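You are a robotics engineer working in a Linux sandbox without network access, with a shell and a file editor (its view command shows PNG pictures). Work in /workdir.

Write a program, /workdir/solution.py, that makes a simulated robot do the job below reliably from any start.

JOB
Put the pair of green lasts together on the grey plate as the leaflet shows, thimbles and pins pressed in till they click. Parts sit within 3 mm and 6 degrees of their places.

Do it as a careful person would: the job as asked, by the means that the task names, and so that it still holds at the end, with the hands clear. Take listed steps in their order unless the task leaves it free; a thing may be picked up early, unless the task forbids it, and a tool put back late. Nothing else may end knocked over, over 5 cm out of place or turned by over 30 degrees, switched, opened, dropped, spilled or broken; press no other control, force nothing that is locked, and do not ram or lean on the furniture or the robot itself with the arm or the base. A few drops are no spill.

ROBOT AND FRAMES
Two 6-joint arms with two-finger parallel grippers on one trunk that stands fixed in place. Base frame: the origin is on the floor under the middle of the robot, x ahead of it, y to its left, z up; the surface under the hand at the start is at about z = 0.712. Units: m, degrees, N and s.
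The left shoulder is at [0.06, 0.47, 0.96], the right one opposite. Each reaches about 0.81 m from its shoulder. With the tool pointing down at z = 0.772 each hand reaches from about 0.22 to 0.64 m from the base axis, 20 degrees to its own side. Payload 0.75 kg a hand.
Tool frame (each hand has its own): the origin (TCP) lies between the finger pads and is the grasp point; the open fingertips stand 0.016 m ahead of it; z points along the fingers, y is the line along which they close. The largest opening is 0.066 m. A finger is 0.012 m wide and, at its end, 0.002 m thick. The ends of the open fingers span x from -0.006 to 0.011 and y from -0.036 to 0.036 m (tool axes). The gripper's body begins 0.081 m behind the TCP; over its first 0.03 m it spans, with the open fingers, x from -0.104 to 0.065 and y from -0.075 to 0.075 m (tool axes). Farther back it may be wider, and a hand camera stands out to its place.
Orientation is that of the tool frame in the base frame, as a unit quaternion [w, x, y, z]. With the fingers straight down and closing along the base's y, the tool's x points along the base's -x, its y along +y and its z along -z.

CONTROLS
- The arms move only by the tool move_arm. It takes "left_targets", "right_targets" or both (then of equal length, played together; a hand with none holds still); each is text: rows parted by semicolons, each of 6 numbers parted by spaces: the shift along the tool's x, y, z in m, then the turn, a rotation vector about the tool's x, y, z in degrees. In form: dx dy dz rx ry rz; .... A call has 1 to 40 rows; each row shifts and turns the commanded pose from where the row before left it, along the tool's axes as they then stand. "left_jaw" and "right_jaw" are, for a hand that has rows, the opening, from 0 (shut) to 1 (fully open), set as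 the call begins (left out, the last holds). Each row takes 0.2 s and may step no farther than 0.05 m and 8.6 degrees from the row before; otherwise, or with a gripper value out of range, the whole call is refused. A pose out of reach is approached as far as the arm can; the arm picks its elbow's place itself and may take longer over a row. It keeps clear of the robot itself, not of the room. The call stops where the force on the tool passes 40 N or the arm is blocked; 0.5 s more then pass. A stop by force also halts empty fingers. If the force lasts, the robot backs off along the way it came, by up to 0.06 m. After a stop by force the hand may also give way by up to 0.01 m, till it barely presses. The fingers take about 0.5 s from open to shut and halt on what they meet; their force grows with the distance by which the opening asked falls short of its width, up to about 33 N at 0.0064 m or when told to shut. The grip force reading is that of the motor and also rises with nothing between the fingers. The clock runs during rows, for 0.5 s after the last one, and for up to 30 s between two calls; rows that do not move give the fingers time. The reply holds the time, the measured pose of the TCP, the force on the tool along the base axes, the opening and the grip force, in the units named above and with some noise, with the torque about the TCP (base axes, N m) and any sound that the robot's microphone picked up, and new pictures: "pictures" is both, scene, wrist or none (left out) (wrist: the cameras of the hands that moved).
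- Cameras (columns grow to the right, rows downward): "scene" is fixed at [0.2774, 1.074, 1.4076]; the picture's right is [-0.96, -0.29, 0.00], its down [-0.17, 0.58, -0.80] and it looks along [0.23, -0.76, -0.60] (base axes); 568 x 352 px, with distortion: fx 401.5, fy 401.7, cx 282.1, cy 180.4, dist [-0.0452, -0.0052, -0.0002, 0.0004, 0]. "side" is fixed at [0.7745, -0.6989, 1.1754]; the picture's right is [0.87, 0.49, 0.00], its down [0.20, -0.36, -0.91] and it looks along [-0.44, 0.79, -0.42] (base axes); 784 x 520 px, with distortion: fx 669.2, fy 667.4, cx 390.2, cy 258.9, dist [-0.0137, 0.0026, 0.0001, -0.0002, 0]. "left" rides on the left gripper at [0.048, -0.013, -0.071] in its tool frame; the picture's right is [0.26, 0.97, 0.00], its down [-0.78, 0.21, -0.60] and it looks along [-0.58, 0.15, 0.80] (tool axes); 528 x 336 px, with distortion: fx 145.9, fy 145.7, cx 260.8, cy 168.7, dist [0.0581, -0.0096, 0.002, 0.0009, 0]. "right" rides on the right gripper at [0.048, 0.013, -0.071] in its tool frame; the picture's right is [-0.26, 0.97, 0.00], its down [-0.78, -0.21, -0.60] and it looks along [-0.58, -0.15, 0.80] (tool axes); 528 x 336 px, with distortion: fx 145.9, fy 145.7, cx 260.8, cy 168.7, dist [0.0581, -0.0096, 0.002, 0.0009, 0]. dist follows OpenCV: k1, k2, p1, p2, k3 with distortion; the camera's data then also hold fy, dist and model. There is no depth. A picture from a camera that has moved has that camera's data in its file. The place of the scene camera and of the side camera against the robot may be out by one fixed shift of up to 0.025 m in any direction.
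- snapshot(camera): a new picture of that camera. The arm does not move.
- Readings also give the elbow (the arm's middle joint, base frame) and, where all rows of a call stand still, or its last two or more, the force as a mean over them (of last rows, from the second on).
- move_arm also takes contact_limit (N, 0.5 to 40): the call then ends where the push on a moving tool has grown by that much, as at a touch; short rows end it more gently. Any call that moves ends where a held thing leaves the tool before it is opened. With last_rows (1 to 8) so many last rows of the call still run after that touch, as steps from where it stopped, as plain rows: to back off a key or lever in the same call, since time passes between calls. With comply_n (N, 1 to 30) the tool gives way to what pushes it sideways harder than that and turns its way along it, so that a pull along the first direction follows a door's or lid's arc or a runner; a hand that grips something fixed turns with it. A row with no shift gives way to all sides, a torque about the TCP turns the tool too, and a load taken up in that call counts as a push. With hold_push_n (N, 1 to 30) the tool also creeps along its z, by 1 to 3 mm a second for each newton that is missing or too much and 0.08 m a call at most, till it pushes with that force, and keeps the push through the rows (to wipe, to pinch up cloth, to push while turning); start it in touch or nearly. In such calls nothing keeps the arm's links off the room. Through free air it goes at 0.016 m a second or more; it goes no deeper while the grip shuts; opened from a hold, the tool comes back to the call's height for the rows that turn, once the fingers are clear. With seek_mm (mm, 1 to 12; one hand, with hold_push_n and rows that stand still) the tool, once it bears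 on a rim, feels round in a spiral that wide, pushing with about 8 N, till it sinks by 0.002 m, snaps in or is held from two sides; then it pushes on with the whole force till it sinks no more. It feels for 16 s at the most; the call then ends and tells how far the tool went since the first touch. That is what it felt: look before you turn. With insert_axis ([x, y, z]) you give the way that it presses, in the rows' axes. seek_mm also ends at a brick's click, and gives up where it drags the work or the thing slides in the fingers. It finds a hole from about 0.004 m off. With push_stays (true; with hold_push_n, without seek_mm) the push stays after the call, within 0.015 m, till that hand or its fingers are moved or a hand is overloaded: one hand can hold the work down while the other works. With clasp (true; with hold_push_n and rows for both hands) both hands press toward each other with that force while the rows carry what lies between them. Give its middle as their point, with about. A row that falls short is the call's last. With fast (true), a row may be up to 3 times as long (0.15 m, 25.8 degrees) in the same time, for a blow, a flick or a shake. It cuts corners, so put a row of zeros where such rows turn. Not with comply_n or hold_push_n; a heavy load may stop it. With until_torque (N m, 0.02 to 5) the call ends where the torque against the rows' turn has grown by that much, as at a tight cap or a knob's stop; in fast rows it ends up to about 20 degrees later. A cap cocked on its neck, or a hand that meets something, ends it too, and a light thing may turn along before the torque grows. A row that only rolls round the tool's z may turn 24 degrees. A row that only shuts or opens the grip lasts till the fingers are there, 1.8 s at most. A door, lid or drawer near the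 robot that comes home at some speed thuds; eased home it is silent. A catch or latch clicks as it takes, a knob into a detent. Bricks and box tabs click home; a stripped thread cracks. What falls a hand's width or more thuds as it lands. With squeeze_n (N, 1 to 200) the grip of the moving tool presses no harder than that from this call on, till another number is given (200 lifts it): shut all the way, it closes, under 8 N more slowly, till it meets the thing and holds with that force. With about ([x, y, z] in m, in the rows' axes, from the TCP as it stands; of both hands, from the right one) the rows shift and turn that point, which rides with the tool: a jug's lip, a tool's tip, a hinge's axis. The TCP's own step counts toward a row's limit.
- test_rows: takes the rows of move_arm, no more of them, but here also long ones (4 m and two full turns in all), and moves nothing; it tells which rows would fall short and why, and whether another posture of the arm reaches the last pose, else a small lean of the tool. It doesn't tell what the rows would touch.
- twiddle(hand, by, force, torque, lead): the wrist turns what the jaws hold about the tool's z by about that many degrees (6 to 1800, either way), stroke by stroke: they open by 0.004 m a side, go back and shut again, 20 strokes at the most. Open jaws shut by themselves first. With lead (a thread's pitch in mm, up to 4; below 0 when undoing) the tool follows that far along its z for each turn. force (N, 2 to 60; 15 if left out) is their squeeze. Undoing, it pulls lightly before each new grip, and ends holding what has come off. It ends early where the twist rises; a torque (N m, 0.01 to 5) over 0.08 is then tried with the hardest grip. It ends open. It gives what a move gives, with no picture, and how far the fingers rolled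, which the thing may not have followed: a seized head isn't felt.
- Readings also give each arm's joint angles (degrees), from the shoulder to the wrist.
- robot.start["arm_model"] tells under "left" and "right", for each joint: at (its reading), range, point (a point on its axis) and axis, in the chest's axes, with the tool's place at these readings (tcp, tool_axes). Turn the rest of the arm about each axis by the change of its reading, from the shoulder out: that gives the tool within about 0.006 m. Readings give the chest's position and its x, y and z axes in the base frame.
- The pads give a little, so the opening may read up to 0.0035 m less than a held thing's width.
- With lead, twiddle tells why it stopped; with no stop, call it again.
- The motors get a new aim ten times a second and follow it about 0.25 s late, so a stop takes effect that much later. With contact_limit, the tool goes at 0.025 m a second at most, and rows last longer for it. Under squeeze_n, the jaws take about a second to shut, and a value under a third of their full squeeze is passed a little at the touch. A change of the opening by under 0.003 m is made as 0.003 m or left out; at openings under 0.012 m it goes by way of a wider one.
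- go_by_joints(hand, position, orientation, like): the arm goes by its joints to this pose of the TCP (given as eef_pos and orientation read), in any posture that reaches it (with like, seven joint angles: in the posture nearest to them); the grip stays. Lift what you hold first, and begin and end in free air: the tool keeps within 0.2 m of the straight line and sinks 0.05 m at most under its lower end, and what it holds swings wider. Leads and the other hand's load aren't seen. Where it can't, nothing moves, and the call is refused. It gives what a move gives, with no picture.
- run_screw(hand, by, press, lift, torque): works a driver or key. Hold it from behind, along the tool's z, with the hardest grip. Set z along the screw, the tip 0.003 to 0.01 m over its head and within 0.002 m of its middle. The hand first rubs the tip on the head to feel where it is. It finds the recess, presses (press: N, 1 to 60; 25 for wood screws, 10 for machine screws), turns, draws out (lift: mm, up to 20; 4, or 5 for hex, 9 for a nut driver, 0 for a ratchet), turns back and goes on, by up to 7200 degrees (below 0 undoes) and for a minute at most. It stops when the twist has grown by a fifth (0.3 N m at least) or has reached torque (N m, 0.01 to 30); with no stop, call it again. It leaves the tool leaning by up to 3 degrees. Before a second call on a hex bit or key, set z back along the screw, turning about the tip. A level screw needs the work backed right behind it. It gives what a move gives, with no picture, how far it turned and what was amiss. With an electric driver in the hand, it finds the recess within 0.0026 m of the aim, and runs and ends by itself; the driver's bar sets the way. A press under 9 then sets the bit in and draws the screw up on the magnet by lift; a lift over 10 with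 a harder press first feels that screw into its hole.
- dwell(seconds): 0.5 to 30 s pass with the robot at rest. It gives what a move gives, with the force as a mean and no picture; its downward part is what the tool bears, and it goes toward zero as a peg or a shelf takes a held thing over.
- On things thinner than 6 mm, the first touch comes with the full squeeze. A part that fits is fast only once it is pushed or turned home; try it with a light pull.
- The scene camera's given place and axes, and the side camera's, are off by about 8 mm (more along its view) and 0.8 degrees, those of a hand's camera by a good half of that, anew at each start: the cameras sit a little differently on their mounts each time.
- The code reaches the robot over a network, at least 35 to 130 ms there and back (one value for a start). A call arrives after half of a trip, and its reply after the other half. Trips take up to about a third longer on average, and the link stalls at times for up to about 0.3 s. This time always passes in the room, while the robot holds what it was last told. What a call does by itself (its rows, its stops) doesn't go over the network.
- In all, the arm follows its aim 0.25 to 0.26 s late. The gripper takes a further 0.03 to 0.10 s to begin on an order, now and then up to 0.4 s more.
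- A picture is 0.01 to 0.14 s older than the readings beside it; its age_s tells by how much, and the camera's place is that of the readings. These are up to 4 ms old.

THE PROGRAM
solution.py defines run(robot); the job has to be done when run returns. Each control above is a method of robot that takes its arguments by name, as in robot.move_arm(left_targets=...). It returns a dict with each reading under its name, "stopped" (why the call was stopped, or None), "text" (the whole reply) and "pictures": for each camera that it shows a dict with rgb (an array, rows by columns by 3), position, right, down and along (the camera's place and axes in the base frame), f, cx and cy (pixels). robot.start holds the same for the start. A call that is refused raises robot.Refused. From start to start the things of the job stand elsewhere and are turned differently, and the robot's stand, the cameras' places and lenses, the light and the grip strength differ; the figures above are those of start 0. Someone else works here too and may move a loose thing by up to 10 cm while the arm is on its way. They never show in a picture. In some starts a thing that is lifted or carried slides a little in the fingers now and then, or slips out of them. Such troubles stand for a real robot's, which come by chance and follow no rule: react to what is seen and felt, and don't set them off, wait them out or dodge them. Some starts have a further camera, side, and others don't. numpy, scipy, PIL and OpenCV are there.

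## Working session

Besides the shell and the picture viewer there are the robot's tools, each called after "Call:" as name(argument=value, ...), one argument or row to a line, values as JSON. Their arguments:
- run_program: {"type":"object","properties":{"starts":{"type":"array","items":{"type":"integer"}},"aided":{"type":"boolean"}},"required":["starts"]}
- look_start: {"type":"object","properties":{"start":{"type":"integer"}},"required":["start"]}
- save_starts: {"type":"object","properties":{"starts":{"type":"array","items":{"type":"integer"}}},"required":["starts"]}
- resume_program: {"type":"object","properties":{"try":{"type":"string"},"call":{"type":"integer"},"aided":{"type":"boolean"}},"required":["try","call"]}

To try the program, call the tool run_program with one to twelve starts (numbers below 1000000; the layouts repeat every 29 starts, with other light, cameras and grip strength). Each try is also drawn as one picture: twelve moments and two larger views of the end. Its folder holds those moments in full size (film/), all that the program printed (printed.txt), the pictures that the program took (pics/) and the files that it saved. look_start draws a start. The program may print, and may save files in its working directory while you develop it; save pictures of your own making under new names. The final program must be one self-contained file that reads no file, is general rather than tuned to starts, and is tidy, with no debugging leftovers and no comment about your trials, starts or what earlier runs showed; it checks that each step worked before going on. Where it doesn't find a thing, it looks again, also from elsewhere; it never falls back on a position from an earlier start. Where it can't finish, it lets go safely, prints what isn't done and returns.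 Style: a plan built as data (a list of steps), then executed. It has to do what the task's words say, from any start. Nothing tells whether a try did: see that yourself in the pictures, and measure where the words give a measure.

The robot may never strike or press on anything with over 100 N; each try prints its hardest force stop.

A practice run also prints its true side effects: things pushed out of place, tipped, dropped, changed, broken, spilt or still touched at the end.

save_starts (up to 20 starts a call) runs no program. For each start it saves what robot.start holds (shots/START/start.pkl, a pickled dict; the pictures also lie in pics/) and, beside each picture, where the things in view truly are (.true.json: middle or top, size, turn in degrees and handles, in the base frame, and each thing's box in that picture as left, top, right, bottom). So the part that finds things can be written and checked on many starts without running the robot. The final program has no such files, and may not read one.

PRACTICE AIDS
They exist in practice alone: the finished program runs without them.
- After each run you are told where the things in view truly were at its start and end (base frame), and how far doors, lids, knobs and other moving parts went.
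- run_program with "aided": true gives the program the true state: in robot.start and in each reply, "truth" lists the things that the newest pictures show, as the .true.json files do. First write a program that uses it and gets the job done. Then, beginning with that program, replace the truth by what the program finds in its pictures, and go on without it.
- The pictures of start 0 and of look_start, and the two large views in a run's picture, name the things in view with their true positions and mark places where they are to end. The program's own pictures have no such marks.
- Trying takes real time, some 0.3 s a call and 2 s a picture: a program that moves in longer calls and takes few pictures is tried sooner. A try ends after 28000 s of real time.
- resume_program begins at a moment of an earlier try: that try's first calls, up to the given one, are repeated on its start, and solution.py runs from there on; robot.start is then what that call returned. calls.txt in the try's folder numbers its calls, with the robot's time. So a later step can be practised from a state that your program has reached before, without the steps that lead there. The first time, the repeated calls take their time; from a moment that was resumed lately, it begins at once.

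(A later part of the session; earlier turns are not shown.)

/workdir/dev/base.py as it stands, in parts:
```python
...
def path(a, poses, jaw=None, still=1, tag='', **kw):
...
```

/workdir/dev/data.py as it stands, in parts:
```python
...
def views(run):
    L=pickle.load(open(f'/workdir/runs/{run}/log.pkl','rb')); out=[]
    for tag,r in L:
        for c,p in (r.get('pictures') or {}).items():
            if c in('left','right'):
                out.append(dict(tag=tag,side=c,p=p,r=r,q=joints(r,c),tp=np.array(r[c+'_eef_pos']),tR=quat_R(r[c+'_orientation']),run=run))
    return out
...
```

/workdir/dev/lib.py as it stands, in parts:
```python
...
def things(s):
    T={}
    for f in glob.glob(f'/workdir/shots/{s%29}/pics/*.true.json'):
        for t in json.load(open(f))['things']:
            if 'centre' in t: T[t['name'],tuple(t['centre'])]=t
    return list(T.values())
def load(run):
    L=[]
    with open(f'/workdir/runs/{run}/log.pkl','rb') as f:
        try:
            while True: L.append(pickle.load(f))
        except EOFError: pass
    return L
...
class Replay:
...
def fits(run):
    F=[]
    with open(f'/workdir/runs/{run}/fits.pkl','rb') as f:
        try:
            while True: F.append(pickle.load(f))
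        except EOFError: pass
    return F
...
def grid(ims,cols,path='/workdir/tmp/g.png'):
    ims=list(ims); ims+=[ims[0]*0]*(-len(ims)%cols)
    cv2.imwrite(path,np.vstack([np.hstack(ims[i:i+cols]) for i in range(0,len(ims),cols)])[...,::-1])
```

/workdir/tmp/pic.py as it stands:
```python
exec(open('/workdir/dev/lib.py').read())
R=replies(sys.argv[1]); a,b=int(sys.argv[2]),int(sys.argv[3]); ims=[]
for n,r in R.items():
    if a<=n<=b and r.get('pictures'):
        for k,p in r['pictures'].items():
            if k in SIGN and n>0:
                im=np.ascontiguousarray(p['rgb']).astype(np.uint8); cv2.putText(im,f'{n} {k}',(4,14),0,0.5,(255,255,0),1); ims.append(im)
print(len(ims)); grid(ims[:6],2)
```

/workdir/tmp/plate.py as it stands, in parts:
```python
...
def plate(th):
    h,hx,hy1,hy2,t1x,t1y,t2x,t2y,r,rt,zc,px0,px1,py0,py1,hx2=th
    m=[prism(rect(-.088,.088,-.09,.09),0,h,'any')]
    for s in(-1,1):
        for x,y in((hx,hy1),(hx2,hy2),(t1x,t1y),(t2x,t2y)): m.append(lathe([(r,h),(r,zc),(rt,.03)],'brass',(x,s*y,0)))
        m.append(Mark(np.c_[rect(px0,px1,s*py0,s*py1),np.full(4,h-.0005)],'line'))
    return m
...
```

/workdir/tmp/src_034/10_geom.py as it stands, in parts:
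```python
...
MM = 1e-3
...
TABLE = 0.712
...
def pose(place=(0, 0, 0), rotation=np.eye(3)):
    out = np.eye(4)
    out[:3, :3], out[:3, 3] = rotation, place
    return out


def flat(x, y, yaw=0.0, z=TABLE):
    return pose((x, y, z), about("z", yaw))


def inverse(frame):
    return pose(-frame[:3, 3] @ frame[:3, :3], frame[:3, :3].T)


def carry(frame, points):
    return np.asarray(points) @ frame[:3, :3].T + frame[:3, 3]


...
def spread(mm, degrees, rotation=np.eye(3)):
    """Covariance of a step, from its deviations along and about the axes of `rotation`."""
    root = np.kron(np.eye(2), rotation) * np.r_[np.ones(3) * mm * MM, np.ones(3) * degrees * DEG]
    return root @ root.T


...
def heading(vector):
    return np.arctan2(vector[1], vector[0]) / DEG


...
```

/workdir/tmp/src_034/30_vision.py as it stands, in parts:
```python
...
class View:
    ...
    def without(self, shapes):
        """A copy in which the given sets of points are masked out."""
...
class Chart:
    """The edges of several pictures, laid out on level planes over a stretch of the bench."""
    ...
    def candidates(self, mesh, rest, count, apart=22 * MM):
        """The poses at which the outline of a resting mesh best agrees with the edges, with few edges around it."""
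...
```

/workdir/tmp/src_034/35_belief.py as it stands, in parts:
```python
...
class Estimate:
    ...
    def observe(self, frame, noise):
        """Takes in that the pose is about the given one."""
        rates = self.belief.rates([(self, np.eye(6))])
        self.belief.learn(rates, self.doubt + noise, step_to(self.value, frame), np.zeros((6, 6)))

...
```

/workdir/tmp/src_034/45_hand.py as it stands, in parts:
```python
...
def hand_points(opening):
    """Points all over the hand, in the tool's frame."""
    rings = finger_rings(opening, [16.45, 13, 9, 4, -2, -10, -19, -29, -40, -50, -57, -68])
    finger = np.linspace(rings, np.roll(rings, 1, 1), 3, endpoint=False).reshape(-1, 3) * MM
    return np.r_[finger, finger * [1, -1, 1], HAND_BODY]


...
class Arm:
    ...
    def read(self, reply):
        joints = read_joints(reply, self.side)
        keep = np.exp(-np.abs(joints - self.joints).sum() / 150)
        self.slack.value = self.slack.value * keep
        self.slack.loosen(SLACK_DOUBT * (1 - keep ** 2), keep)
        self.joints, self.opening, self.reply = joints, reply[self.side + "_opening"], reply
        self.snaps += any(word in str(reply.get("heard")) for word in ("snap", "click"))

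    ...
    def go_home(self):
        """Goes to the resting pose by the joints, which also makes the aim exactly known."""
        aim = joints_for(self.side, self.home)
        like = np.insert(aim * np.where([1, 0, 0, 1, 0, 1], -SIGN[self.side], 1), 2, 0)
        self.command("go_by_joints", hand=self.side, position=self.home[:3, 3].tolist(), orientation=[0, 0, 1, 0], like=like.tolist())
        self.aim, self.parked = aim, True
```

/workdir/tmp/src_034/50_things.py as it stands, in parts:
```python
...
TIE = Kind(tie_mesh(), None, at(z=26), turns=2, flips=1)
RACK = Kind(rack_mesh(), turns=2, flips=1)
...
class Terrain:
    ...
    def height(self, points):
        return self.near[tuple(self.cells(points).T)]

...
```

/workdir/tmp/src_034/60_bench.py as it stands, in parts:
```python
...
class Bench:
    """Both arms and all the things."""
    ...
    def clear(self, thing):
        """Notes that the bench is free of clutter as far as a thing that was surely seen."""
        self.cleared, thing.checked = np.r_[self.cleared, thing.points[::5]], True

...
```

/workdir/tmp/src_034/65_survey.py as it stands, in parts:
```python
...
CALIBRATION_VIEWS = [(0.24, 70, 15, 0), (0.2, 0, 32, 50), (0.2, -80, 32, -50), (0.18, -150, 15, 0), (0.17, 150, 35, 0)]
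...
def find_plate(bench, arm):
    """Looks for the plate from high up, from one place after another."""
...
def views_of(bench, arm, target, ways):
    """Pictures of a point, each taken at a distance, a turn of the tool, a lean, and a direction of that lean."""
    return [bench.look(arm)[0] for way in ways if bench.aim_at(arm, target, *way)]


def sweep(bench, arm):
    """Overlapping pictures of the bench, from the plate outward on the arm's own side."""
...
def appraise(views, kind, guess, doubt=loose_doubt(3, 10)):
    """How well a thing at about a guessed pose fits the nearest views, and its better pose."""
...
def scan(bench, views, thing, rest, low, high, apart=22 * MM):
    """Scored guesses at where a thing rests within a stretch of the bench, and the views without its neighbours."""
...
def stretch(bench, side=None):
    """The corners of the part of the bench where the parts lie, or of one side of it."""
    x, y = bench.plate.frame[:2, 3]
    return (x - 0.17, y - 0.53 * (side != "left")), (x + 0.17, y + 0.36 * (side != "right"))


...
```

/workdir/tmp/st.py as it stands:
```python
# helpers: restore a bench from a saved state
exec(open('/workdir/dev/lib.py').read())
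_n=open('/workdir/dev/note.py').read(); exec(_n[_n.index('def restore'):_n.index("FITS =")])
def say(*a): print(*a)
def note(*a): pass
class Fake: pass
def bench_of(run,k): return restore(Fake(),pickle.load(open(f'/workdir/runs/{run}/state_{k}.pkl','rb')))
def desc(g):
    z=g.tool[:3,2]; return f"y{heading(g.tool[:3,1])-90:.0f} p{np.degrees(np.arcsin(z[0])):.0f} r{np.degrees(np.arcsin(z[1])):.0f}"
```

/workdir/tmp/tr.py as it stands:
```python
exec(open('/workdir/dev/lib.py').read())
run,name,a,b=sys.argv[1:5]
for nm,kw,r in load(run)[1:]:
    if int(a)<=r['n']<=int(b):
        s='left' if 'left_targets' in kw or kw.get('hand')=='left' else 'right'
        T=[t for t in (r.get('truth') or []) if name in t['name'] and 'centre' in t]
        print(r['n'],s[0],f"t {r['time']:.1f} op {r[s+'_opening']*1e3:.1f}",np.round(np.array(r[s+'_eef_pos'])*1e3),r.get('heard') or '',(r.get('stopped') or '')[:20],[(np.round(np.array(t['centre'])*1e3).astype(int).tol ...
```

```bash
cd /workdir; python3 tmp/tr.py 034_start123 "pin" 440 660 | awk '{k=$0; sub(/^[^\]]*\] */,"",k); if (k!=p) print; p=k}' | cut -c1-200 | head -30; cat src/20_models.py
```

```text
440 l t 907.1 op 7.3 [271. 347. 998.]   [([389, -241, 745], -88.0, 0), ([433, -240, 745], -88.0, 0)]
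442 r t 914.8 op 65.7 [ 466. -326.  781.]   [([389, -241, 745], -88.0, 0), ([433, -240, 745], -88.0, 0), ([411, -240, 723], -88.0, 0)]
455 r t 940.9 op 43.9 [ 439. -336.  730.]   [([389, -241, 745], -88.0, 0), ([434, -239, 745], -89.0, 3), ([411, -240, 723], -88.0, 0)]
459 r t 944.8 op 43.9 [ 437. -340.  729.]   [([389, -241, 745], -88.0, 0), ([434, -241, 745], -90.0, 4), ([411, -240, 723], -88.0, 0)]
460 r t 945.7 op 43.9 [ 436. -338.  729.]   [([389, -241, 745], -88.0, 0), ([434, -240, 745], -89.0, 2), ([411, -240, 723], -88.0, 0)]
461 r t 947.1 op 34.9 [ 436. -338.  729.]   [([389, -241, 745], -88.0, 0), ([433, -240, 745], -89.0, 1), ([411, -240, 723], -88.0, 0)]
464 r t 951.0 op 31.3 [ 435. -337.  751.]   [([389, -241, 745], -88.0, 0), ([432, -239, 746], -89.0, 1), ([411, -240, 723], -88.0, 0)]
465 r t 951.8 op 31.3 [ 435. -337.  751.]   [([389, -241, 745], -88.0, 0), ([433, -240, 746], -89.0, 0), ([411, -240, 723], -88.0, 0)]
466 r t 957.6 op 31.3 [ 385. -134.  774.]   [([385, -184, 723], 150.0, 101), ([430, -183, 724], 172.0, 100), ([410, -209, 728], 92.0, 94)]
537 r t 1066.9 op 6.3 [415. -29. 808.] snap  [([385, -184, 723], 150.0, 101), ([430, -183, 724], 172.0, 100), ([410, -209, 728], 92.0, 94)]
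538 r t 1067.7 op 6.9 [414. -29. 808.]   [([385, -184, 723], 150.0, 101), ([430, -183, 724], 172.0, 100), ([410, -209, 728], 92.0, 94)]
540 r t 1077.6 op 7.3 [ 269. -361. 1001.]   [([385, -184, 723], 150.0, 101), ([430, -183, 724], 172.0, 100)]
576 l t 1133.2 op 44.7 [442.  56. 788.]   [([385, -184, 723], 150.0, 101), ([430, -183, 724], 172.0, 100), ([410, -209, 728], 92.0, 94)]
580 l t 1137.3 op 44.7 [441.  58. 775.]   [([385, -184, 723], 150.0, 101), ([430, -183, 724], 172.0, 100)]
586 l t 1151.9 op 65.7 [486.  33. 850.]   [([385, -184, 723], 150.0, 101), ([430, -183, 724], 172.0, 100), ([410, -209, 728], 92.0, 94)]
588 l t 1162.0 op 65.7 [268. 349. 999.]   [([385, -184, 723], 150.0, 101), ([430, -183, 724], 172.0, 100)]
590 r t 1169.9 op 65.5 [ 521. -313.  808.]   [([385, -184, 723], 150.0, 101), ([430, -183, 724], 172.0, 100), ([410, -209, 728], 92.0, 94)]
647 r t 1263.5 op 65.9 [ 265. -360. 1001.]   [([385, -184, 723], 150.0, 101), ([430, -183, 724], 172.0, 100)]
649 l t 1273.1 op 65.7 [449.  22. 872.]   [([385, -184, 723], 150.0, 101), ([430, -183, 724], 172.0, 100), ([410, -209, 728], 92.0, 94)]
652 l t 1279.0 op 65.7 [469.  93. 867.]   [([385, -184, 723], 150.0, 101), ([430, -183, 724], 172.0, 100)]


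# ---------------------------------------------------------------- shapes of the parts, in mm

# Level sections of the left last: height, back, front, four sine and three cosine terms of its side.
LAST_SECTIONS = [
    (0, -56.5, 66.4, 25.4, 1.3, 3.4, -3.8, -0.4, -3.2, -3.0),
    (7, -71.5, 72.4, 27.2, 2.9, 3.1, -3.2, 0.3, -3.5, -3.4),
    (14, -73.2, 71.1, 27.5, 3.3, 3.0, -2.3, 0.0, -3.9, -3.3),
    (21, -72.7, 63.6, 26.8, 2.7, 3.1, -2.1, 0.5, -2.9, -2.7),
    (27, -71.3, 49.6, 26.4, 1.4, 3.1, -1.0, 1.0, -1.4, -1.7),
    (32.5, -70.0, 37.1, 26.0, 0.4, 2.9, -0.1, 1.1, -0.3, -0.8),
    (39, -67.3, 24.9, 23.8, -0.1, 2.3, 0.2, 1.0, -0.1, -0.1),
    (47, -64.0, 14.8, 19.5, -0.2, 2.0, 0.1, 1.0, -0.1, -0.1),
    (55, -61.2, 8.8, 16.7, -0.2, 1.9, 0.0, 1.0, 0.0, -0.2),
    (63.2, -57.1, 3.1, 13.4, 0.1, 1.2, 0.1, 1.1, -0.1, 0.0)]
CUT, STEP, CROWN = -22.74, 32.5, 63.2
BORE, PIN_HOLE, DOWEL = (-41.0, 1.3), (-10.05, 1.3), (8.26, -4.84)
PLATE_TOP, POCKET_FLOOR, RACK_HOLES = 12.26, 9.6, (-66.6, -22.2, 22.2, 66.6)
PEGS = [(-69.87, 25.03), (-69.87, 61.42), (72.7, 18.5), (70.04, 56.1)]
# Sections of a finger: depth along the tool, its extent in x, and its extent in y beyond the jaw.
FINGER_SECTIONS = np.array([(-68, -31, 31, 8.0, 54), (-57, -29, 30, 7.3, 50), (-50, -24.6, 22.9, 6.61, 27),
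                            (-12, -10.94, 14.71, 2.84, 14.26), (16.45, -0.77, 8.92, 0.15, 2.12)])


def last_section(z, back, front, *terms):
    """A ring of 40 points, of which the first 23 lie ahead of the cut."""
    cut = np.arccos((2 * CUT - back - front) / (front - back))
    a = np.r_[np.linspace(-cut, cut, 22, endpoint=False), np.linspace(cut, 2 * np.pi - cut, 18, endpoint=False)]
    side = np.c_[np.sin(np.outer(a, [1, 2, 3, 4])), np.cos(np.outer(a, [0, 1, 2]))] @ terms
    return np.c_[(back + front) / 2 + (front - back) / 2 * np.cos(a), side, np.full(40, z)]


def body_mesh():
    rings = np.array([last_section(*section) for section in LAST_SECTIONS])
    heel = rings[5:].copy()
    heel[0] += (heel[1] - heel[0]) * 0.01
    heel[:, :23] = np.linspace(heel[:, 0], heel[:, 22], 23, axis=1)
    return (loft(np.r_[rings[:6], heel], "green") + rim(circle(6.05, CROWN, BORE), "dark") + rim(circle(3.3, STEP, PIN_HOLE), "dark")
            + lathe([(2.6, STEP), (2.6, STEP + 5.5), (1.6, STEP + 6.5)], "bare", DOWEL, 10))


def block_mesh():
    rings = [last_section(*section)[:23] for section in LAST_SECTIONS[5:]]
    return (loft(rings, "green") + rim(circle(3.55, CROWN, PIN_HOLE), "dark")).moved(pose((0, 0, -STEP * MM)))


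def heel_mesh():
    a = np.linspace(90, 270, 19) * DEG
    c = np.cos(a)
    edge = np.c_[15.87 + 32.01 * c, np.sin(a) * (20.07 - 2.73 * c + 4.4 * c ** 2 - 1.84 * c ** 4)]
    studs = [lathe([(2.32, 2.2), (2.32, 11.7), (1.4, 13.1)], "any", (-0.15, y), 10) for y in (-10.23, 10.23)]
    return joined([loft([np.c_[edge, np.full(19, z)] for z in (0, 2.2)], "any")] + studs)


def thimble_mesh():
    return lathe([(3.8, -16), (5.65, -13.5), (5.65, 13), (7.8, 13), (7.8, 16)], "any") + rim(circle(3.45, 16), "dark")


def pin_mesh():
    return lathe([(1.3, -44), (2.5, -42), (2.5, 0), (6.15, 0), (6.15, 13), (4.5, 15)], "brass", n=12)


def tie_mesh():
    pegs = [lathe([(1.5, -22), (2.7, -20), (2.7, 0)], "any", (x, 0), 10) for x in (-43.3, 43.3)]
    return joined([box(53.5, 7.75, 14, "red")] + pegs)


def rack_mesh():
    return joined([box(85.5, 14.6, 21.7, "brass")] + [rim(circle(6.55, 21.7, (x, 0)), "dark") for x in (-66.6, 66.6)])


def plate_mesh(border):
    """The plate; its border serves to find it, but is too like its shadow to measure by."""
    pegs = joined([lathe([(3.89, PLATE_TOP), (3.89, 25.94), (2.09, 30)], "brass", at, 10) for at in PEGS])
    slab = box(88, 90, PLATE_TOP, "dark") if border else box(88, 90, POCKET_FLOOR, "dark").plain()
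    return slab + pegs + pegs.mirrored()


def finger_rings(opening, levels):
    """Sections of the finger on the tool's +y side at the given depths."""
    x0, x1, y0, y1 = (np.interp(levels, FINGER_SECTIONS[:, 0], column) for column in FINGER_SECTIONS.T[1:])
    half = opening / MM / 2
    return np.array([oblong(*section) for section in zip(x0, x1, y0 + half, y1 + half, levels)])
```

```bash
cd /workdir; grep -v inspect runs/034_start123/notes.txt | grep -B4 "^ 465" | cut -c1-200; cat > tmp/q1.py <<'E'
exec(open('/workdir/tmp/st.py').read())
F=[f for f in fits('034_start123') if 440<f['n']<470]
seen=set()
for f in F:
    if f['n'] in seen: continue
    seen.add(f['n'])
    T=f['tool']; pins=[carry(f['frames'][k],[0,0,0.015]) for k in ('left pin','right pin')]
    H=hand_points(f['opening'])
    out=[]
    for p in pins:
        q=carry(inverse(T),p); d=np.linalg.norm(H-q,axis=1); out.append((np.round(q/MM),round(d.min()/MM,1),np.round(H[d.argmin()]/MM)))
    print(f['n'],np.round(T[:3,3]/MM),'x',T[:3,0],'z',T[:3,2],[np.round(p/MM) for p in pins],out)
E
python3 tmp/q1.py; python3 tmp/pic.py 034_start123 442 467
```

```text
 438 pressed 1      l op 7.1 F [-7  8 10] d -0.7 0.3 -0.5 | 0.3 0.2 0.0  T [414  61 774] y-139 t0 est [410.8  64.2 774.7] y31 t2
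saved 9 439
 446 == right thimble cost 3.5 relay r op 65.7 F [1 1 2]  T [ 443 -337  719] y127 t86 est [ 443.8 -335.3  718.7] y-133 t85
 460 at grasp       r op 43.9 F [ 3  2 14] d -0.3 0.1 -1.3 | -1.1 -0.4 1.3  T [ 443 -337  719] y127 t86 est [ 443.8 -334.8  718.7] y-133 t85
 465 lifted         r op 31.3 F [ 4  4 -5] d -0.5 -0.1 1.4 | 0.3 -0.1 -0.8  T [ 443 -336  741] y129 t87 est [ 443.9 -333.8  740.5] y-137 t85
8Traceback (most recent call last):
  File "/workdir/tmp/q1.py", line 7, in <module>
    T=f['tool']; pins=[carry(f['frames'][k],[0,0,0.015]) for k in ('left pin','right pin')]
                             ~~~~~~~~~~~^^^
KeyError: 'left pin'
```

```bash
cd /workdir; cat > tmp/known.py <<'E'
exec(open('/workdir/tmp/st.py').read())
for run in sorted(r for p in sys.argv[1:] for r in glob.glob(f'/workdir/runs/{p}*')):
    run=os.path.basename(run)
    try: b=bench_of(run,1)
    except Exception as e: print(run,'?'); continue
    tr=things(int(run.split('start')[1])); out=[]
    off=b.plate.middle-[t for t in tr if 'pairing' in t['name']][0]['centre']
    for n,t in b.things.items():
        key={'heel plate': 'heel plate', 'body': 'last body', 'thimble': 'steel thimble', 'block': 'instep block', 'pin': 'brass pin', 'tie': 'pair tie', 'plate': 'pairing plate', 'rack': 'pin rack', 'rest': 'tie rest'}
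        k=next(v for kk,v in key.items() if n.endswith(kk)); T=[x['centre'] for x in tr if x['name'].endswith(k)]
        if not t.known: out.append(n+' UNKNOWN')
        elif T and min(np.linalg.norm((t.middle-off-c)[:2]) for c in T)>0.01: out.append(f'{n} off {min(np.linalg.norm((t.middle-off-c)[:2]) for c in T)/MM:.0f}')
    print(run,out)
E
python3 tmp/known.py 034 029 020
```

```text
020_start74 []Traceback (most recent call last):
  File "/workdir/tmp/known.py", line 7, in <module>
    off=b.plate.middle-[t for t in tr if 'pairing' in t['name']][0]['centre']
                       ~~~~~~~~~~~~~~~~~~~~~~~~~~~~~~~~~~~~~~~~~^^^
IndexError: list index out of range
```

View /workdir/tmp/g.png

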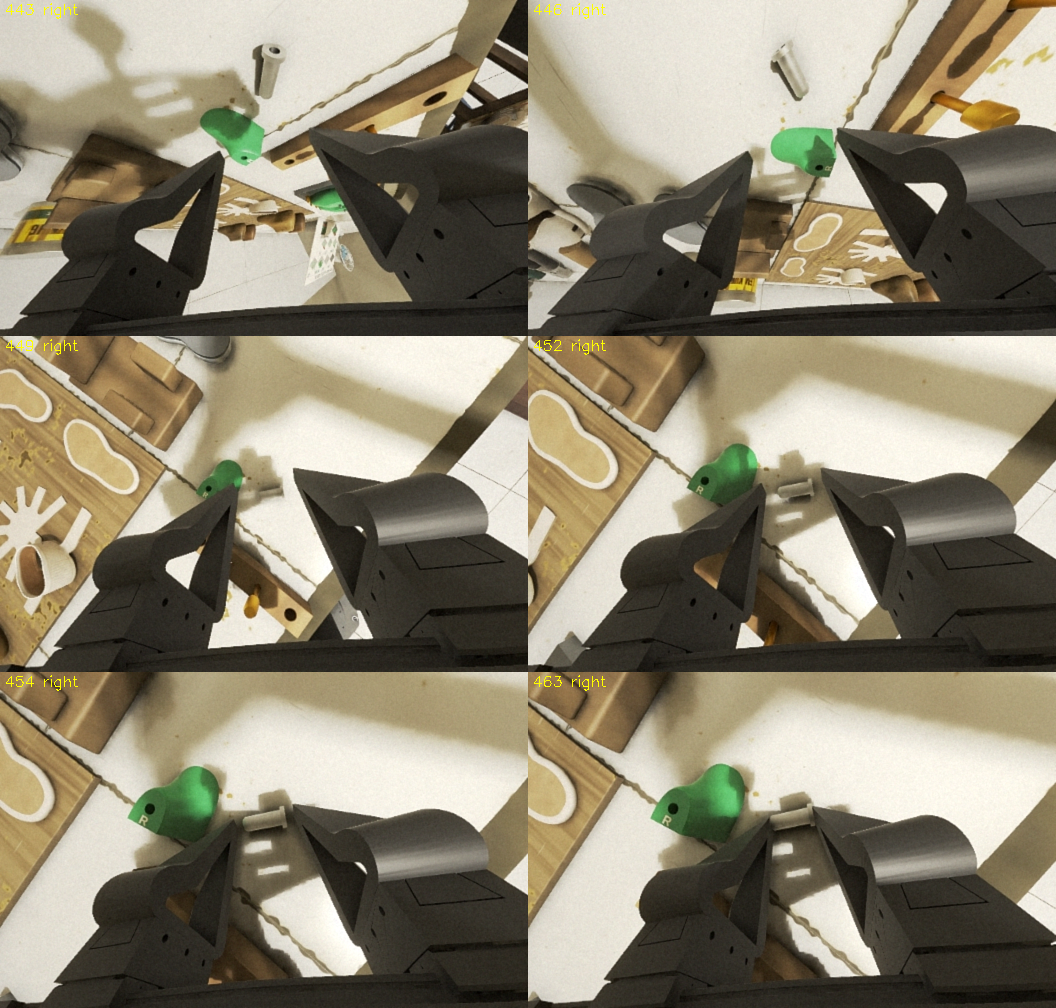

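```bash
cd /workdir; python3 - <<'E'
s=open('/workdir/tmp/known.py').read()
s=s.replace("""    off=b.plate.middle-[t for t in tr if 'pairing' in t['name']][0]['centre']
""","""    tr=tr+[t for t in load(run)[0][2].get('truth') or [] if 'centre' in t]
    off=np.zeros(3)
""").replace(">0.01:",">0.016:")
open('/workdir/tmp/known.py','w').write(s)
E
python3 tmp/known.py 034 029 020
```

```text
020_start74 []
020_start75 ['left heel plate off 290']
020_start76 ['left thimble off 630']
020_start77 []
020_start78 ['left heel plate off 144']
020_start79 ['left thimble off 209']
020_start80 []
020_start81 ['left thimble off 587']
020_start82 ['right thimble off 118']
020_start83 []
020_start84 []
020_start86 []
029_start102 []
029_start104 []
029_start105 ['left thimble off 17']
029_start106 []
029_start109 []
029_start113 ['right heel plate off 496']
029_start115 []
029_start87 []
029_start88 []
029_start89 []
029_start91 []
029_start99 []
034_start117 []
034_start118 []
034_start120 ['left thimble off 588', 'right heel plate off 102']
034_start121 ['right thimble off 90']
034_start122 []
034_start123 ['rack off 210', 'left pin UNKNOWN', 'right pin UNKNOWN']
034_start124 []
034_start125 []
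034_start126 []
034_start128 []
034_start130 []
034_start132 []
```

```bash
cd /workdir; cat src/30_vision.py | sed -n 95,258p
```

```text
        out = unit(np.cross(points - eye, b - a))
        out *= -np.sign((out * inward).sum(1, keepdims=True))
        seen = view.shows(points) & ((points - eye) @ view.camera[:3, 2] > 0.015)
        screens = np.concatenate([corners[mesh.triangles], *view.screens])
        seen[seen] = ~hidden(view, (points + out * 0.4 * MM)[seen], screens)
        green = seen & (edges[:, 4] == list(CUES).index("green"))
        if view.greenery and green.any():
            seen[green] = ~hidden(view, eye + 10 * (points + out * MM - eye)[green], np.concatenate(view.greenery))
        self.edges, self.share, self.points, self.cues = edges[seen], share[seen], points[seen], edges[seen, 4]
        self.pixels = view.pixels(self.points)
        self.flow = (view.pixels(self.points[:, None] + 1e-5 * np.eye(3)) - self.pixels[:, None]) / 1e-5
        along = np.einsum("nij,ni->nj", self.flow, (b - a)[seen])
        across = unit(along[:, ::-1] * [1, -1])
        self.across = across * np.sign(np.einsum("nij,ni,nj->n", self.flow, out[seen], across))[:, None]
        arms = self.points - frame[:3, 3]
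        self.flow = np.concatenate([self.flow, np.cross(arms[..., None], self.flow, axis=1)], 1)
        self.rates = np.einsum("nij,nj->ni", self.flow, self.across)

    def peaks(self, view, reach):
        """Offsets and strengths of the colour steps within `reach` pixels across each point."""
        offsets = np.arange(-reach - 1.5, reach + 1.51, 0.5)
        lines = self.pixels[:, None] + offsets[:, None] * self.across[:, None]
        along = (self.across[:, ::-1] * [1, -1])[:, None]
        s = sum(view.sample(view.rgb, lines + k * along, cv2.INTER_CUBIC) for k in (-0.9, 0, 0.9)) / 3
        step = (s[:, :-6] + 2 * s[:, 1:-5] + s[:, 2:-4] - s[:, 4:-2] - 2 * s[:, 5:-1] - s[:, 6:]) / 4
        e = np.where(self.cues[:, None] == 0, np.sqrt((step ** 2).mean(2)), (step * CUE_COLOURS[self.cues][:, None]).sum(2))
        before, here, after = e[:, :-2], e[:, 1:-1], e[:, 2:]
        contrast = here / (s[:, 4:-4].mean(2) + 25) * view.sample(view.free, lines[:, 4:-4], cv2.INTER_NEAREST)
        peak = (here >= before) & (here > after) & (contrast > 0.02)
        place = offsets[4:-4] + 0.25 * (before - after) / np.where(peak, before - 2 * here + after, -1) * peak
        contrast = contrast * peak
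        return place, contrast ** 2 / (contrast ** 2 + 0.07 ** 2) * np.sqrt(contrast / (contrast.max(1, keepdims=True) + 1e-9))


def match(place, strength, expected, blur):
    """For each outline point the offset of its likely edge, and the trust in it."""
    weight = strength * np.exp(-0.5 * ((place - expected[:, None]) / blur) ** 2)
    total = weight.sum(1)
    return (weight * place).sum(1) / (total + 1e-9), total / (total + 0.15)


NORMAL_DRAWS = np.random.default_rng(0).standard_normal((1500, 6))


def rough_steps(view, line, doubt, count):
    """The few distinct steps within `doubt` that lay an outline best on the picture's edges."""
    pick = np.unique(np.linspace(0, len(line.cues) - 1, 160).astype(int))
    flow, cues = line.flow[pick], line.cues[pick]
    draws = NORMAL_DRAWS @ np.linalg.cholesky(doubt + 1e-14 * np.eye(6)).T
    moves = np.tensordot(draws, flow, (1, 1))
    blur = float(np.clip(np.round(moves.std(0).mean() / 3), 1, 3))
    score = -0.004 * (NORMAL_DRAWS ** 2).sum(1)
    for cue in np.unique(cues):
        k = cues == cue
        agree = -(view.sample(view.slope(cue, blur), line.pixels[pick][k] + moves[:, k]) * line.across[pick][k]).sum(2)
        score += (agree if cue else np.abs(agree)).mean(1) * np.sqrt(k.mean())
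    steps = []
    for _ in range(count):
        best = score.argmax()
        steps.append(draws[best])
        score[np.linalg.norm(moves - moves[best], axis=2).mean(1) < 1.5 * blur + 1] = -9
    return steps


class Fit:
    """A mesh laid on a picture: its pose, the doubt left in it, and the share of its edges that were found."""

    def __init__(self, view, mesh, guess, doubt, step=np.zeros(6), blurs=(2.5, 1.7, 1.2, 0.9, 0.7)):
        prior = np.linalg.inv(doubt)
        self.frame, self.doubt, self.count = guess, doubt, 0
        self.quality = self.weakest = self.worth = self.surprise = 0.0
        for blur in blurs:
            self.line = line = Outline(view, mesh, nudged(guess, step))
            if len(line.cues) < 12:
                return
            place, strength = line.peaks(view, np.ceil(2.5 * blur + 1))
            change = np.zeros(6)
            for _ in range(4):
                offset, trust = match(place, strength, line.rates @ change, blur)
                weighted = line.rates.T * trust * 0.4 / blur ** 2
                self.knowledge = weighted @ line.rates
                change = np.linalg.solve(self.knowledge + prior, weighted @ offset - prior @ step)
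            step = step + change
        self.trust = trust
        self.frame, self.doubt = nudged(guess, step), np.linalg.inv(self.knowledge + prior)
        self.quality, self.count, self.surprise = trust.mean(), len(trust), step @ prior @ step
        counts = np.bincount(line.cues)
        shares = np.bincount(line.cues, trust) / np.maximum(counts, 1)
        self.weakest = shares[counts >= min(12, counts.max())].min()
        self.worth = np.average(shares, weights=np.sqrt(counts)) * self.count / (self.count + 10) - 0.003 * self.surprise

    @property
    def sound(self):
        return self.worth > 0.42 and self.surprise < 30


def best_fit(view, mesh, guess, doubt, hints=()):
    """The best of the fits from a guess, from hints and from the rough matches around the guess."""
    fits = [Fit(view, mesh, guess, doubt, step_to(guess, start)) for start in (guess, *hints)]
    line = Outline(view, mesh, guess)
    if len(line.cues) >= 12:
        wobble = np.sqrt(((line.rates @ doubt) * line.rates).sum(1).mean())
        steps = rough_steps(view, line, doubt, int(np.clip(wobble, 1, 7))) if wobble > 1.2 else []
        fits += [Fit(view, mesh, guess, doubt, step) for step in steps]
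    return max(fits, key=lambda fit: fit.worth)


# ---------------------------------------------------------------- finding things anywhere on the bench

def plan_view(mesh, rest):
    """Points, outward directions and cues of a mesh's outline as seen from straight above."""
    blank = {"rgb": np.zeros((420, 420, 3)), "f": 1500, "cx": 210, "cy": 210}
    line = Outline(View(blank, pose(UP, about("x", 180))), mesh, rest)
    pick = np.unique(np.linspace(0, len(line.cues) - 1, 110).astype(int))
    return line.points[pick], (line.across[pick] * [1, -1]) @ [1, 1j], line.cues[pick]


class Chart:
    """The edges of several pictures, laid out on level planes over a stretch of the bench."""

    def __init__(self, views, low, high, cell):
        self.views, self.low, self.cell, self.layers = views, np.array(low), cell, {}
        self.grid = np.stack(np.meshgrid(*[np.arange(a, b, cell) for a, b in zip(low, high)], indexing="ij"), -1)

    def layer(self, cue, level):
        """Edge directions as complex numbers; their angles are doubled where the cue has no sense."""
        if (cue, level) not in self.layers:
            points = np.dstack([self.grid, np.full(self.grid.shape[:2], TABLE + level)]).astype(np.float32)
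            total, weights = 0, 0
            for view in self.views:
                pixels, ray = view.pixels(points), points - view.camera[:3, 3]
                weight = cv2.erode(view.sample(view.free, pixels, cv2.INTER_NEAREST), np.ones((5, 5))) * -unit(ray)[..., 2] ** 3
                slope = squashed_slope(view.sample(view.rgb, pixels), cue, 1.0, 0.04).view(np.complex64)[..., 0]
                slope = 1j * slope.conj()
                total, weights = total + weight * (slope if cue else slope ** 2), weights + weight
            self.layers[cue, level] = (total / np.maximum(weights, 0.15)).astype(np.complex64)
        return self.layers[cue, level]

    def candidates(self, mesh, rest, count, apart=22 * MM):
        """The poses at which the outline of a resting mesh best agrees with the edges, with few edges around it."""
        points, outward, cues = plan_view(mesh, rest)
        spots = points[:, :2] @ [1, 1j] / self.cell
        border = int(np.abs(spots).max()) + 2
        keys = [(cue, round(z / (3 * self.cell)) * 3 * self.cell) for cue, z in zip(cues, points[:, 2])]
        layers = {key: np.pad(self.layer(*key), border) for key in set(keys)}
        weights = np.bincount(cues)[cues] ** -0.5
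        yaws = np.linspace(0, 360, int(2.5 * border), endpoint=False)
        rows, columns = self.grid.shape[:2]
        best, best_yaw = np.full((rows, columns), -9.0), np.zeros((rows, columns))
        for yaw in yaws:
            spin, score = np.exp(1j * yaw * DEG), np.zeros((rows, columns), np.complex64)
            for spot, out, key, weight in zip(spots * spin, outward * spin, keys, weights / weights.sum()):
                i, j = border + round(spot.real), border + round(spot.imag)
                score += layers[key][i:i + rows, j:j + columns] * np.complex64(weight * (-out if key[0] else out ** 2).conjugate())
            best_yaw[score.real > best] = yaw
            best = np.maximum(best, score.real)
        ring = np.abs(np.hypot(*np.mgrid[-border - 10:border + 11, -border - 10:border + 11]) - border - 5) < 4
        best -= 0.5 * cv2.filter2D(np.abs(self.layer(0, 0.0)), -1, ring / ring.sum())
        found = []
        for _ in range(count):
            i, j = np.unravel_index(best.argmax(), best.shape)
            found.append((float(best[i, j]), flat(*self.grid[i, j], best_yaw[i, j]) @ rest))
            best[np.linalg.norm(self.grid - self.grid[i, j], axis=2) < apart] = -9
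        return found
```

```bash
cd /workdir; cat > tmp/sv.py <<'E'
# replays the survey of a run up to the search, and caches bench + views
exec(open('/workdir/tmp/st.py').read())
def surveyed(run):
    path=f'/workdir/tmp/sv_{run}.pkl'
    robot=Replay(run); bench=Bench(robot); plate=bench.plate; views=[]
    for arm in bench.arms.values(): arm.go_home()
    for arm in bench.arms.values():
        find_plate(bench, arm)
        views_of(bench, arm, plate.middle, CALIBRATION_VIEWS)
        views += sweep(bench, arm)
    plate.pose.observe(plate.frame, spread(0.02, 0.01)); bench.clear(plate)
    return bench,views
E
cat > tmp/q2.py <<'E'
exec(open('/workdir/tmp/sv.py').read())
t=time.time(); b,views=surveyed('034_start123'); print(time.time()-t)
print([ (n,round(t.kind.radius,3)) for n,t in b.things.items()])
th=b.things['rack']; low,high=stretch(b)
masked,guesses=scan(b,views,th,RACK.lies,low,high)
for s,g in guesses: print(round(s,3),g[:3,3],heading(g[:,0]),appraise(masked,RACK,g)[0])
g=flat(.409,-.237,-88); print(appraise(masked,RACK,g))
ch=Chart(masked,low,high,3*MM)
for s,g in ch.candidates(RACK.mesh,RACK.lies,10,22*MM): print(round(s,3),g[:3,3],heading(g[:,0]))
grid([np.clip(v.rgb,0,255).astype(np.uint8) for v in views[7:11]],2)
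E
python3 tmp/q2.py
```

```text
6.750500440597534
[('plate', np.float64(0.127)), ('rack', np.float64(0.087)), ('tie', np.float64(0.057)), ('rest', np.float64(0.058)), ('left body', np.float64(0.077)), ('left block', np.float64(0.041)), ('left heel plate', np.float64(0.026)), ('left thimble', np.float64(0.018)), ('left pin', np.float64(0.03)), ('right body', np.float64(0.077)), ('right block', np.float64(0.041)), ('right heel plate', np.float64(0.026)), ('right thimble', np.float64(0.018)), ('right pin', np.float64(0.03))]
0.441 [ 0.33 -0.05  0.71] 91.2 0.3679009641498963
0.437 [ 0.33 -0.39  0.71] 91.2 0.27070359373806074
0.425 [ 0.33 -0.37  0.71] 91.2 0.26069536133754556
(np.float64(0.21537003311588818), array([[ 0.03,  1.  ,  0.  ,  0.41],
       [-1.  ,  0.03,  0.  , -0.24],
       [ 0.  ,  0.  ,  1.  ,  0.71],
       [ 0.  ,  0.  ,  0.  ,  1.  ]]))
0.441 [ 0.33 -0.05  0.71] 91.2
0.437 [ 0.33 -0.39  0.71] 91.2
0.425 [ 0.33 -0.37  0.71] 91.2
0.412 [ 0.33 -0.33  0.71] 91.2
0.41 [0.33 0.01 0.71] -91.19999999999999
0.402 [0.33 0.03 0.71] -91.19999999999999
0.398 [ 0.33 -0.02  0.71] 91.2
0.398 [ 0.41 -0.24  0.71] -177.60000000000002
0.393 [ 0.33 -0.09  0.71] 91.2
0.386 [0.44 0.32 0.71] 168.0
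```

```bash
cd /workdir; cat > tmp/q3.py <<'E'
exec(open('/workdir/tmp/sv.py').read())
run=sys.argv[1]
b,views=surveyed(run)
T=[t for _,_,r in load(run)[:56] for t in (r.get('truth') or []) if 'centre' in t]
out=[]
for name,key,rest in (('rack','pin rack',RACK.lies),('tie','pair tie',TIE.stands)):
    c=np.array([t['centre'] for t in T if key in t['name']][0])
    th=b.things[name]; low,high=stretch(b)
    terrain=b.terrain(without=th); masked=[v.without([b.plate.points]) for v in views]
    G=[(s,g) for s,g in Chart(masked,low,high,3*MM).candidates(th.kind.mesh,rest,30,22*MM) if abs(terrain.height(carry(g,th.kind.middle))-TABLE)<5*MM][:16]
    M=[(appraise(masked,th.kind,g),s) for s,g in G]
    good=[(i,round(m,2),round(s,2)) for i,((m,f),s) in enumerate(M) if np.linalg.norm((f[:3,3]-c)[:2])<0.014]
    bad=max([(round(m+.7*s,2),i,round(m,2),round(s,2)) for i,((m,f),s) in enumerate(M) if np.linalg.norm((f[:3,3]-c)[:2])>0.014])
    out.append(f'{name} good {[tuple(map(float,g)) for g in good[:2]]} bad {tuple(map(float,bad))}')
print(run,*out)
E
ls -d runs/034* runs/029* runs/020* | xargs -n1 basename | OMP_NUM_THREADS=1 xargs -P2 -n1 python3 tmp/q3.py 2>&1 | cut -c1-200
```

```text
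020_start74 rack good [(0.0, 0.71, 0.67)] bad (0.8, 3.0, 0.5, 0.43) tie good [(0.0, 0.7, 0.65)] bad (0.82, 3.0, 0.42, 0.57)
020_start75 rack good [(0.0, 0.76, 0.63)] bad (0.77, 9.0, 0.54, 0.34) tie good [(0.0, 0.72, 0.79), (1.0, 0.57, 0.62)] bad (0.94, 3.0, 0.57, 0.53)
020_start76 rack good [(0.0, 0.74, 0.74)] bad (0.8, 8.0, 0.51, 0.42) tie good [(0.0, 0.74, 0.68)] bad (0.9, 11.0, 0.58, 0.45)
020_start77 rack good [(0.0, 0.74, 0.58)] bad (0.72, 12.0, 0.5, 0.31) tie good [(0.0, 0.73, 0.61)] bad (0.94, 4.0, 0.64, 0.43)
020_start78 rack good [(0.0, 0.72, 0.71)] bad (0.71, 13.0, 0.49, 0.32) tie good [(0.0, 0.75, 0.72)] bad (0.9, 4.0, 0.58, 0.45)
020_start79 rack good [(0.0, 0.74, 0.66)] bad (0.73, 8.0, 0.48, 0.36) tie good [(0.0, 0.68, 0.72)] bad (0.83, 7.0, 0.49, 0.48)
020_start80 rack good [(0.0, 0.74, 0.73)] bad (0.76, 13.0, 0.51, 0.37) tie good [(0.0, 0.75, 0.63)] bad (0.81, 3.0, 0.44, 0.53)
020_start81 rack good [(0.0, 0.76, 0.61)] bad (0.64, 15.0, 0.4, 0.34) tie good [(0.0, 0.75, 0.7), (13.0, 0.58, 0.43)] bad (0.93, 1.0, 0.54, 0.56)
020_start82 rack good [(0.0, 0.78, 0.68), (14.0, 0.55, 0.25)] bad (0.74, 3.0, 0.51, 0.33) tie good [(0.0, 0.73, 0.71)] bad (0.97, 1.0, 0.54, 0.6)
020_start83 rack good [(0.0, 0.7, 0.62)] bad (0.78, 5.0, 0.52, 0.37) tie good [(0.0, 0.61, 0.77), (7.0, 0.48, 0.46)] bad (0.85, 3.0, 0.47, 0.55)
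020_start84 rack good [(0.0, 0.62, 0.62)] bad (0.74, 13.0, 0.5, 0.35) tie good [(0.0, 0.7, 0.69)] bad (0.88, 1.0, 0.42, 0.66)
020_start86 rack good [(0.0, 0.6, 0.67)] bad (0.68, 5.0, 0.42, 0.37) tie good [(0.0, 0.73, 0.82)] bad (0.96, 2.0, 0.57, 0.56)
029_start102 rack good [(0.0, 0.74, 0.61)] bad (0.76, 1.0, 0.4, 0.51) tie good [(0.0, 0.72, 0.76), (1.0, 0.59, 0.61)] bad (0.82, 6.0, 0.46, 0.51)
029_start104 rack good [(0.0, 0.75, 0.66)] bad (0.76, 6.0, 0.53, 0.33) tie good [(0.0, 0.71, 0.78)] bad (0.95, 2.0, 0.58, 0.52)
029_start105 rack good [(0.0, 0.7, 0.75)] bad (0.78, 11.0, 0.5, 0.41) tie good [(0.0, 0.74, 0.68)] bad (0.8, 10.0, 0.47, 0.47)
029_start106 rack good [(0.0, 0.75, 0.59)] bad (0.81, 15.0, 0.59, 0.31) tie good [(0.0, 0.77, 0.64)] bad (0.96, 11.0, 0.64, 0.46)
029_start109 rack good [(0.0, 0.69, 0.73)] bad (0.69, 5.0, 0.4, 0.42) tie good [(0.0, 0.73, 0.6)] bad (0.81, 9.0, 0.46, 0.51)
029_start113 rack good [(0.0, 0.74, 0.6)] bad (0.72, 14.0, 0.49, 0.32) tie good [(0.0, 0.77, 0.71)] bad (0.87, 9.0, 0.54, 0.46)
029_start115 rack good [(0.0, 0.63, 0.66)] bad (0.72, 15.0, 0.49, 0.33) tie good [(0.0, 0.76, 0.82), (2.0, 0.59, 0.65)] bad (0.86, 6.0, 0.5, 0.51)
029_start87 rack good [(0.0, 0.71, 0.7)] bad (0.76, 6.0, 0.49, 0.38) tie good [(0.0, 0.76, 0.65)] bad (0.9, 2.0, 0.53, 0.53)
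029_start88 rack good [(0.0, 0.75, 0.64)] bad (0.74, 8.0, 0.52, 0.32) tie good [(0.0, 0.77, 0.74)] bad (0.89, 2.0, 0.54, 0.51)
029_start89 rack good [(0.0, 0.72, 0.56)] bad (0.65, 3.0, 0.34, 0.44) tie good [(0.0, 0.73, 0.84)] bad (0.96, 1.0, 0.52, 0.62)
029_start91 rack good [(0.0, 0.73, 0.64)] bad (0.71, 6.0, 0.5, 0.29) tie good [(0.0, 0.71, 0.71)] bad (0.89, 1.0, 0.56, 0.48)
029_start99 rack good [(0.0, 0.76, 0.58)] bad (0.84, 5.0, 0.57, 0.38) tie good [(0.0, 0.74, 0.76)] bad (0.9, 4.0, 0.55, 0.5)
034_start117 rack good [(0.0, 0.74, 0.67)] bad (0.74, 3.0, 0.51, 0.34) tie good [(0.0, 0.77, 0.72)] bad (0.89, 1.0, 0.54, 0.5)
034_start118 rack good [(0.0, 0.73, 0.62)] bad (0.75, 6.0, 0.49, 0.38) tie good [(0.0, 0.69, 0.82)] bad (0.91, 1.0, 0.49, 0.6)
034_start120 rack good [(0.0, 0.76, 0.61)] bad (0.77, 10.0, 0.57, 0.29) tie good [(0.0, 0.76, 0.71)] bad (0.92, 2.0, 0.6, 0.46)
034_start121 rack good [(0.0, 0.69, 0.65)] bad (0.71, 1.0, 0.4, 0.44) tie good [(0.0, 0.74, 0.59)] bad (0.87, 5.0, 0.5, 0.53)
034_start122 rack good [(0.0, 0.71, 0.72)] bad (0.68, 11.0, 0.43, 0.36) tie good [(0.0, 0.73, 0.68)] bad (0.85, 8.0, 0.52, 0.46)
034_start123 rack good [(7.0, 0.75, 0.4)] bad (0.68, 0.0, 0.37, 0.44) tie good [(0.0, 0.77, 0.66), (9.0, 0.59, 0.51)] bad (0.85, 1.0, 0.4, 0.64)
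034_start124 rack good [(0.0, 0.66, 0.61)] bad (0.65, 11.0, 0.41, 0.34) tie good [(0.0, 0.72, 0.76)] bad (0.9, 3.0, 0.55, 0.51)
034_start125 rack good [(0.0, 0.75, 0.69)] bad (0.81, 5.0, 0.54, 0.39) tie good [(0.0, 0.71, 0.73)] bad (0.83, 3.0, 0.48, 0.5)
034_start126 rack good [(0.0, 0.78, 0.64)] bad (0.78, 1.0, 0.42, 0.52) tie good [(0.0, 0.73, 0.7)] bad (0.96, 3.0, 0.54, 0.59)
034_start128 rack good [(0.0, 0.75, 0.57)] bad (0.83, 4.0, 0.56, 0.39) tie good [(0.0, 0.71, 0.76)] bad (0.88, 1.0, 0.52, 0.52)
034_start130 rack good [(0.0, 0.65, 0.68)] bad (0.71, 2.0, 0.37, 0.48) tie good [(0.0, 0.76, 0.68)] bad (1.01, 2.0, 0.6, 0.59)
034_start132 rack good [(0.0, 0.69, 0.68)] bad (0.89, 1.0, 0.58, 0.45) tie good [(1.0, 0.69, 0.65), (15.0, 0.53, 0.38)] bad (0.74, 12.0, 0.46, 0.39)
```

```bash
cd /workdir; cat tmp/drops.py; python3 tmp/drops.py 034 029 020 018 017 2>&1 | cut -c1-260 | tail -40
```

```text
exec(open('/workdir/dev/lib.py').read())
run=sys.argv[1]
txt=open(f'/workdir/runs/{run}/notes.txt').read()
if 'left the' in txt:
    L=load(run); notes=[l for l in txt.splitlines() if '==' in l]
    for i,(nm,kw,r) in enumerate(L):
        if r.get('stopped') and 'left the' in r['stopped']:
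            s='left' if 'left_targets' in kw else 'right'
            j=max(k for k in range(i) if L[k][1].get(s+'_jaw')==0)
            c=[l for l in notes if int(l[:4])<=r['n']]
            print(run,r['n'],c[-1][8:26] if c else '', 'z',[round((L[k][2][s+'_eef_pos'][2]-L[j][2][s+'_eef_pos'][2])*1e3) for k in range(j,i+1)][-7:],'t',[round(L[k][2]['time']-L[j][2]['time'],1) for k in range(j,i+1)][-7:],'xy',round(np.linalg.norm((np.array(r[s+'_eef_pos'])-L[j][2][s+'_eef_pos'])[:2])*1e3), 'DONE' if 'saved 18' in txt else '')
Traceback (most recent call last):
  File "/workdir/tmp/drops.py", line 3, in <module>
    txt=open(f'/workdir/runs/{run}/notes.txt').read()
        ~~~~^^^^^^^^^^^^^^^^^^^^^^^^^^^^^^^^^^
FileNotFoundError: [Errno 2] No such file or directory: '/workdir/runs/034/notes.txt'
```

```bash
cd /workdir; cat > tmp/drops2.py <<'E'
exec(open('/workdir/dev/lib.py').read())
KEY={'heel plate': 'heel plate', 'body': 'last body', 'thimble': 'steel thimble', 'block': 'instep block', 'pin': 'brass pin', 'tie': 'pair tie'}
run=sys.argv[1]
try: txt=open(f'/workdir/runs/{run}/notes.txt').read()
except Exception: sys.exit()
lines=txt.splitlines(); L=None
for i,l in enumerate(lines):
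    if l.startswith('!!!!') and ('left the' in l or 'missed' in l):
        prev=[x for x in lines[:i] if x[:4].strip().isdigit()]; n=int(prev[-1][:4]); c=[x for x in prev if '==' in x][-1]; name=c[8:].split(' cost')[0]
        L=L or load(run); k=next(v for kk,v in KEY.items() if name.endswith(kk))
        if 'body' in k or 'block' in k: k=name.split()[0]+' '+k
        S=[(r['n'],[(np.round(np.array(t['centre'])*1e3).astype(int).tolist(),t['tilt']) for t in r.get('truth') or [] if t['name'].endswith(k) and 'centre' in t]) for _,_,r in L[1:] if n-3<=r['n']<=n+12]
        S=[s for s in S if s[1]]
        print(run,n,name,'missed' if 'missed' in l else 'slip',prev[-1][5:14].strip(),S[0][1] if S else '', '->',S[-1][1] if S else '','DONE' if 'saved 18' in txt else 'FAIL')
E
ls -d runs/034* runs/029* runs/020* runs/018* runs/017* | xargs -n1 basename | OMP_NUM_THREADS=1 xargs -P2 -n1 python3 tmp/drops2.py 2>&1 | cut -c1-220; ls -d runs/034* runs/029* runs/020* runs/018* runs/017* | wc -l
```

```text
017_start58 325 left body slip ** heard [([455, 62, 756], 1)] -> [([452, 63, 757], 1)] FAIL
017_start60 533 left block slip in hand [([347, 371, 727], 0)] -> [([349, 370, 727], 0)] FAIL
017_start60 557 left block slip ** heard [([349, 369, 727], 0)] -> [([349, 365, 727], 0)] FAIL
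017_start60 591 left block slip ** heard [([349, 366, 727], 0)] -> [([347, 368, 727], 0)] FAIL
017_start60 625 left block slip in hand [([347, 368, 727], 0)] -> [([347, 366, 727], 0)] FAIL
017_start60 680 left block slip ** heard [([349, 364, 727], 0)] -> [([343, 358, 727], 0)] FAIL
017_start60 727 left block slip ** heard [([464, 160, 771], 0)] -> [([463, 160, 771], 0)] FAIL
017_start62 387 left block slip ** heard [([295, 276, 727], 0)] -> [([283, 267, 727], 0)] FAIL
017_start62 417 left block slip ** heard [([283, 267, 727], 0)] -> [([248, 251, 727], 0)] FAIL
017_start62 503 right block slip ** heard [([424, -380, 727], 0)] -> [([409, -377, 727], 0)] FAIL
017_start62 540 right block slip hover Tru [([365, -23, 789], 0)] -> [([364, -24, 779], 13)] FAIL
017_start63 124 left heel plate missed at grasp [([353, -38, 730], 4), ([461, -327, 718], 0)] -> [([354, -38, 729], 4), ([461, -327, 718], 0)] FAIL
017_start69 344 left body slip ** heard [([365, 175, 744], 0)] -> [([364, 175, 744], 0)] FAIL
017_start68 540 left block slip ** heard [([413, 12, 771], 0)] -> [([413, 13, 771], 0)] FAIL
017_start72 618 left block slip ** heard [([282, 182, 728], 0)] -> [([341, 165, 727], 0)] FAIL
020_start75 161 left heel plate slip ** heard [([404, 113, 729], 3), ([379, -190, 718], 0)] -> [([404, 113, 728], 0), ([379, -190, 718], 0)] DONE
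020_start76 721 left block slip ** heard [([462, -35, 771], 0)] -> [([507, 19, 737], 22)] FAIL
020_start78 154 left heel plate slip ** heard [([363, 250, 718], 0), ([406, 64, 730], 5)] -> [([363, 250, 718], 0), ([403, 64, 728], 0)] FAIL
020_start84 562 left block missed at grasp [([439, 56, 727], 0)] -> [([413, 38, 727], 0)] FAIL
020_start86 533 right block slip hover [1] [([516, -23, 788], 1)] -> [([522, -27, 777], 14)] FAIL
020_start86 542 right block slip ** heard [([517, -22, 782], 21)] -> [([522, -27, 777], 14)] FAIL
020_start86 565 right block slip ** heard [([522, -27, 777], 14)] -> [([531, -20, 771], 0)] FAIL
029_start89 560 right block slip ** heard [([395, -85, 728], 0)] -> [([223, -21, 56], 123)] FAIL
034_start118 581 left block slip ** heard [([348, 373, 727], 0)] -> [([440, 226, 734], 20)] DONE
034_start121 846 right block missed at grasp [([288, -303, 727], 0)] -> [([289, -303, 727], 0)] DONE
034_start122 600 left block slip ** heard [([416, 11, 826], 4)] -> [([413, 12, 771], 0)] DONE
034_start124 262 left body slip ** heard [([410, 218, 744], 0)] -> [([405, 232, 736], 104)] FAIL
034_start126 616 right block missed at grasp [([337, -402, 727], 0)] -> [([337, -402, 727], 0)] DONE
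034_start132 495 right block missed at grasp [([354, -262, 727], 0)] -> [([354, -263, 727], 0)] DONE
49
```

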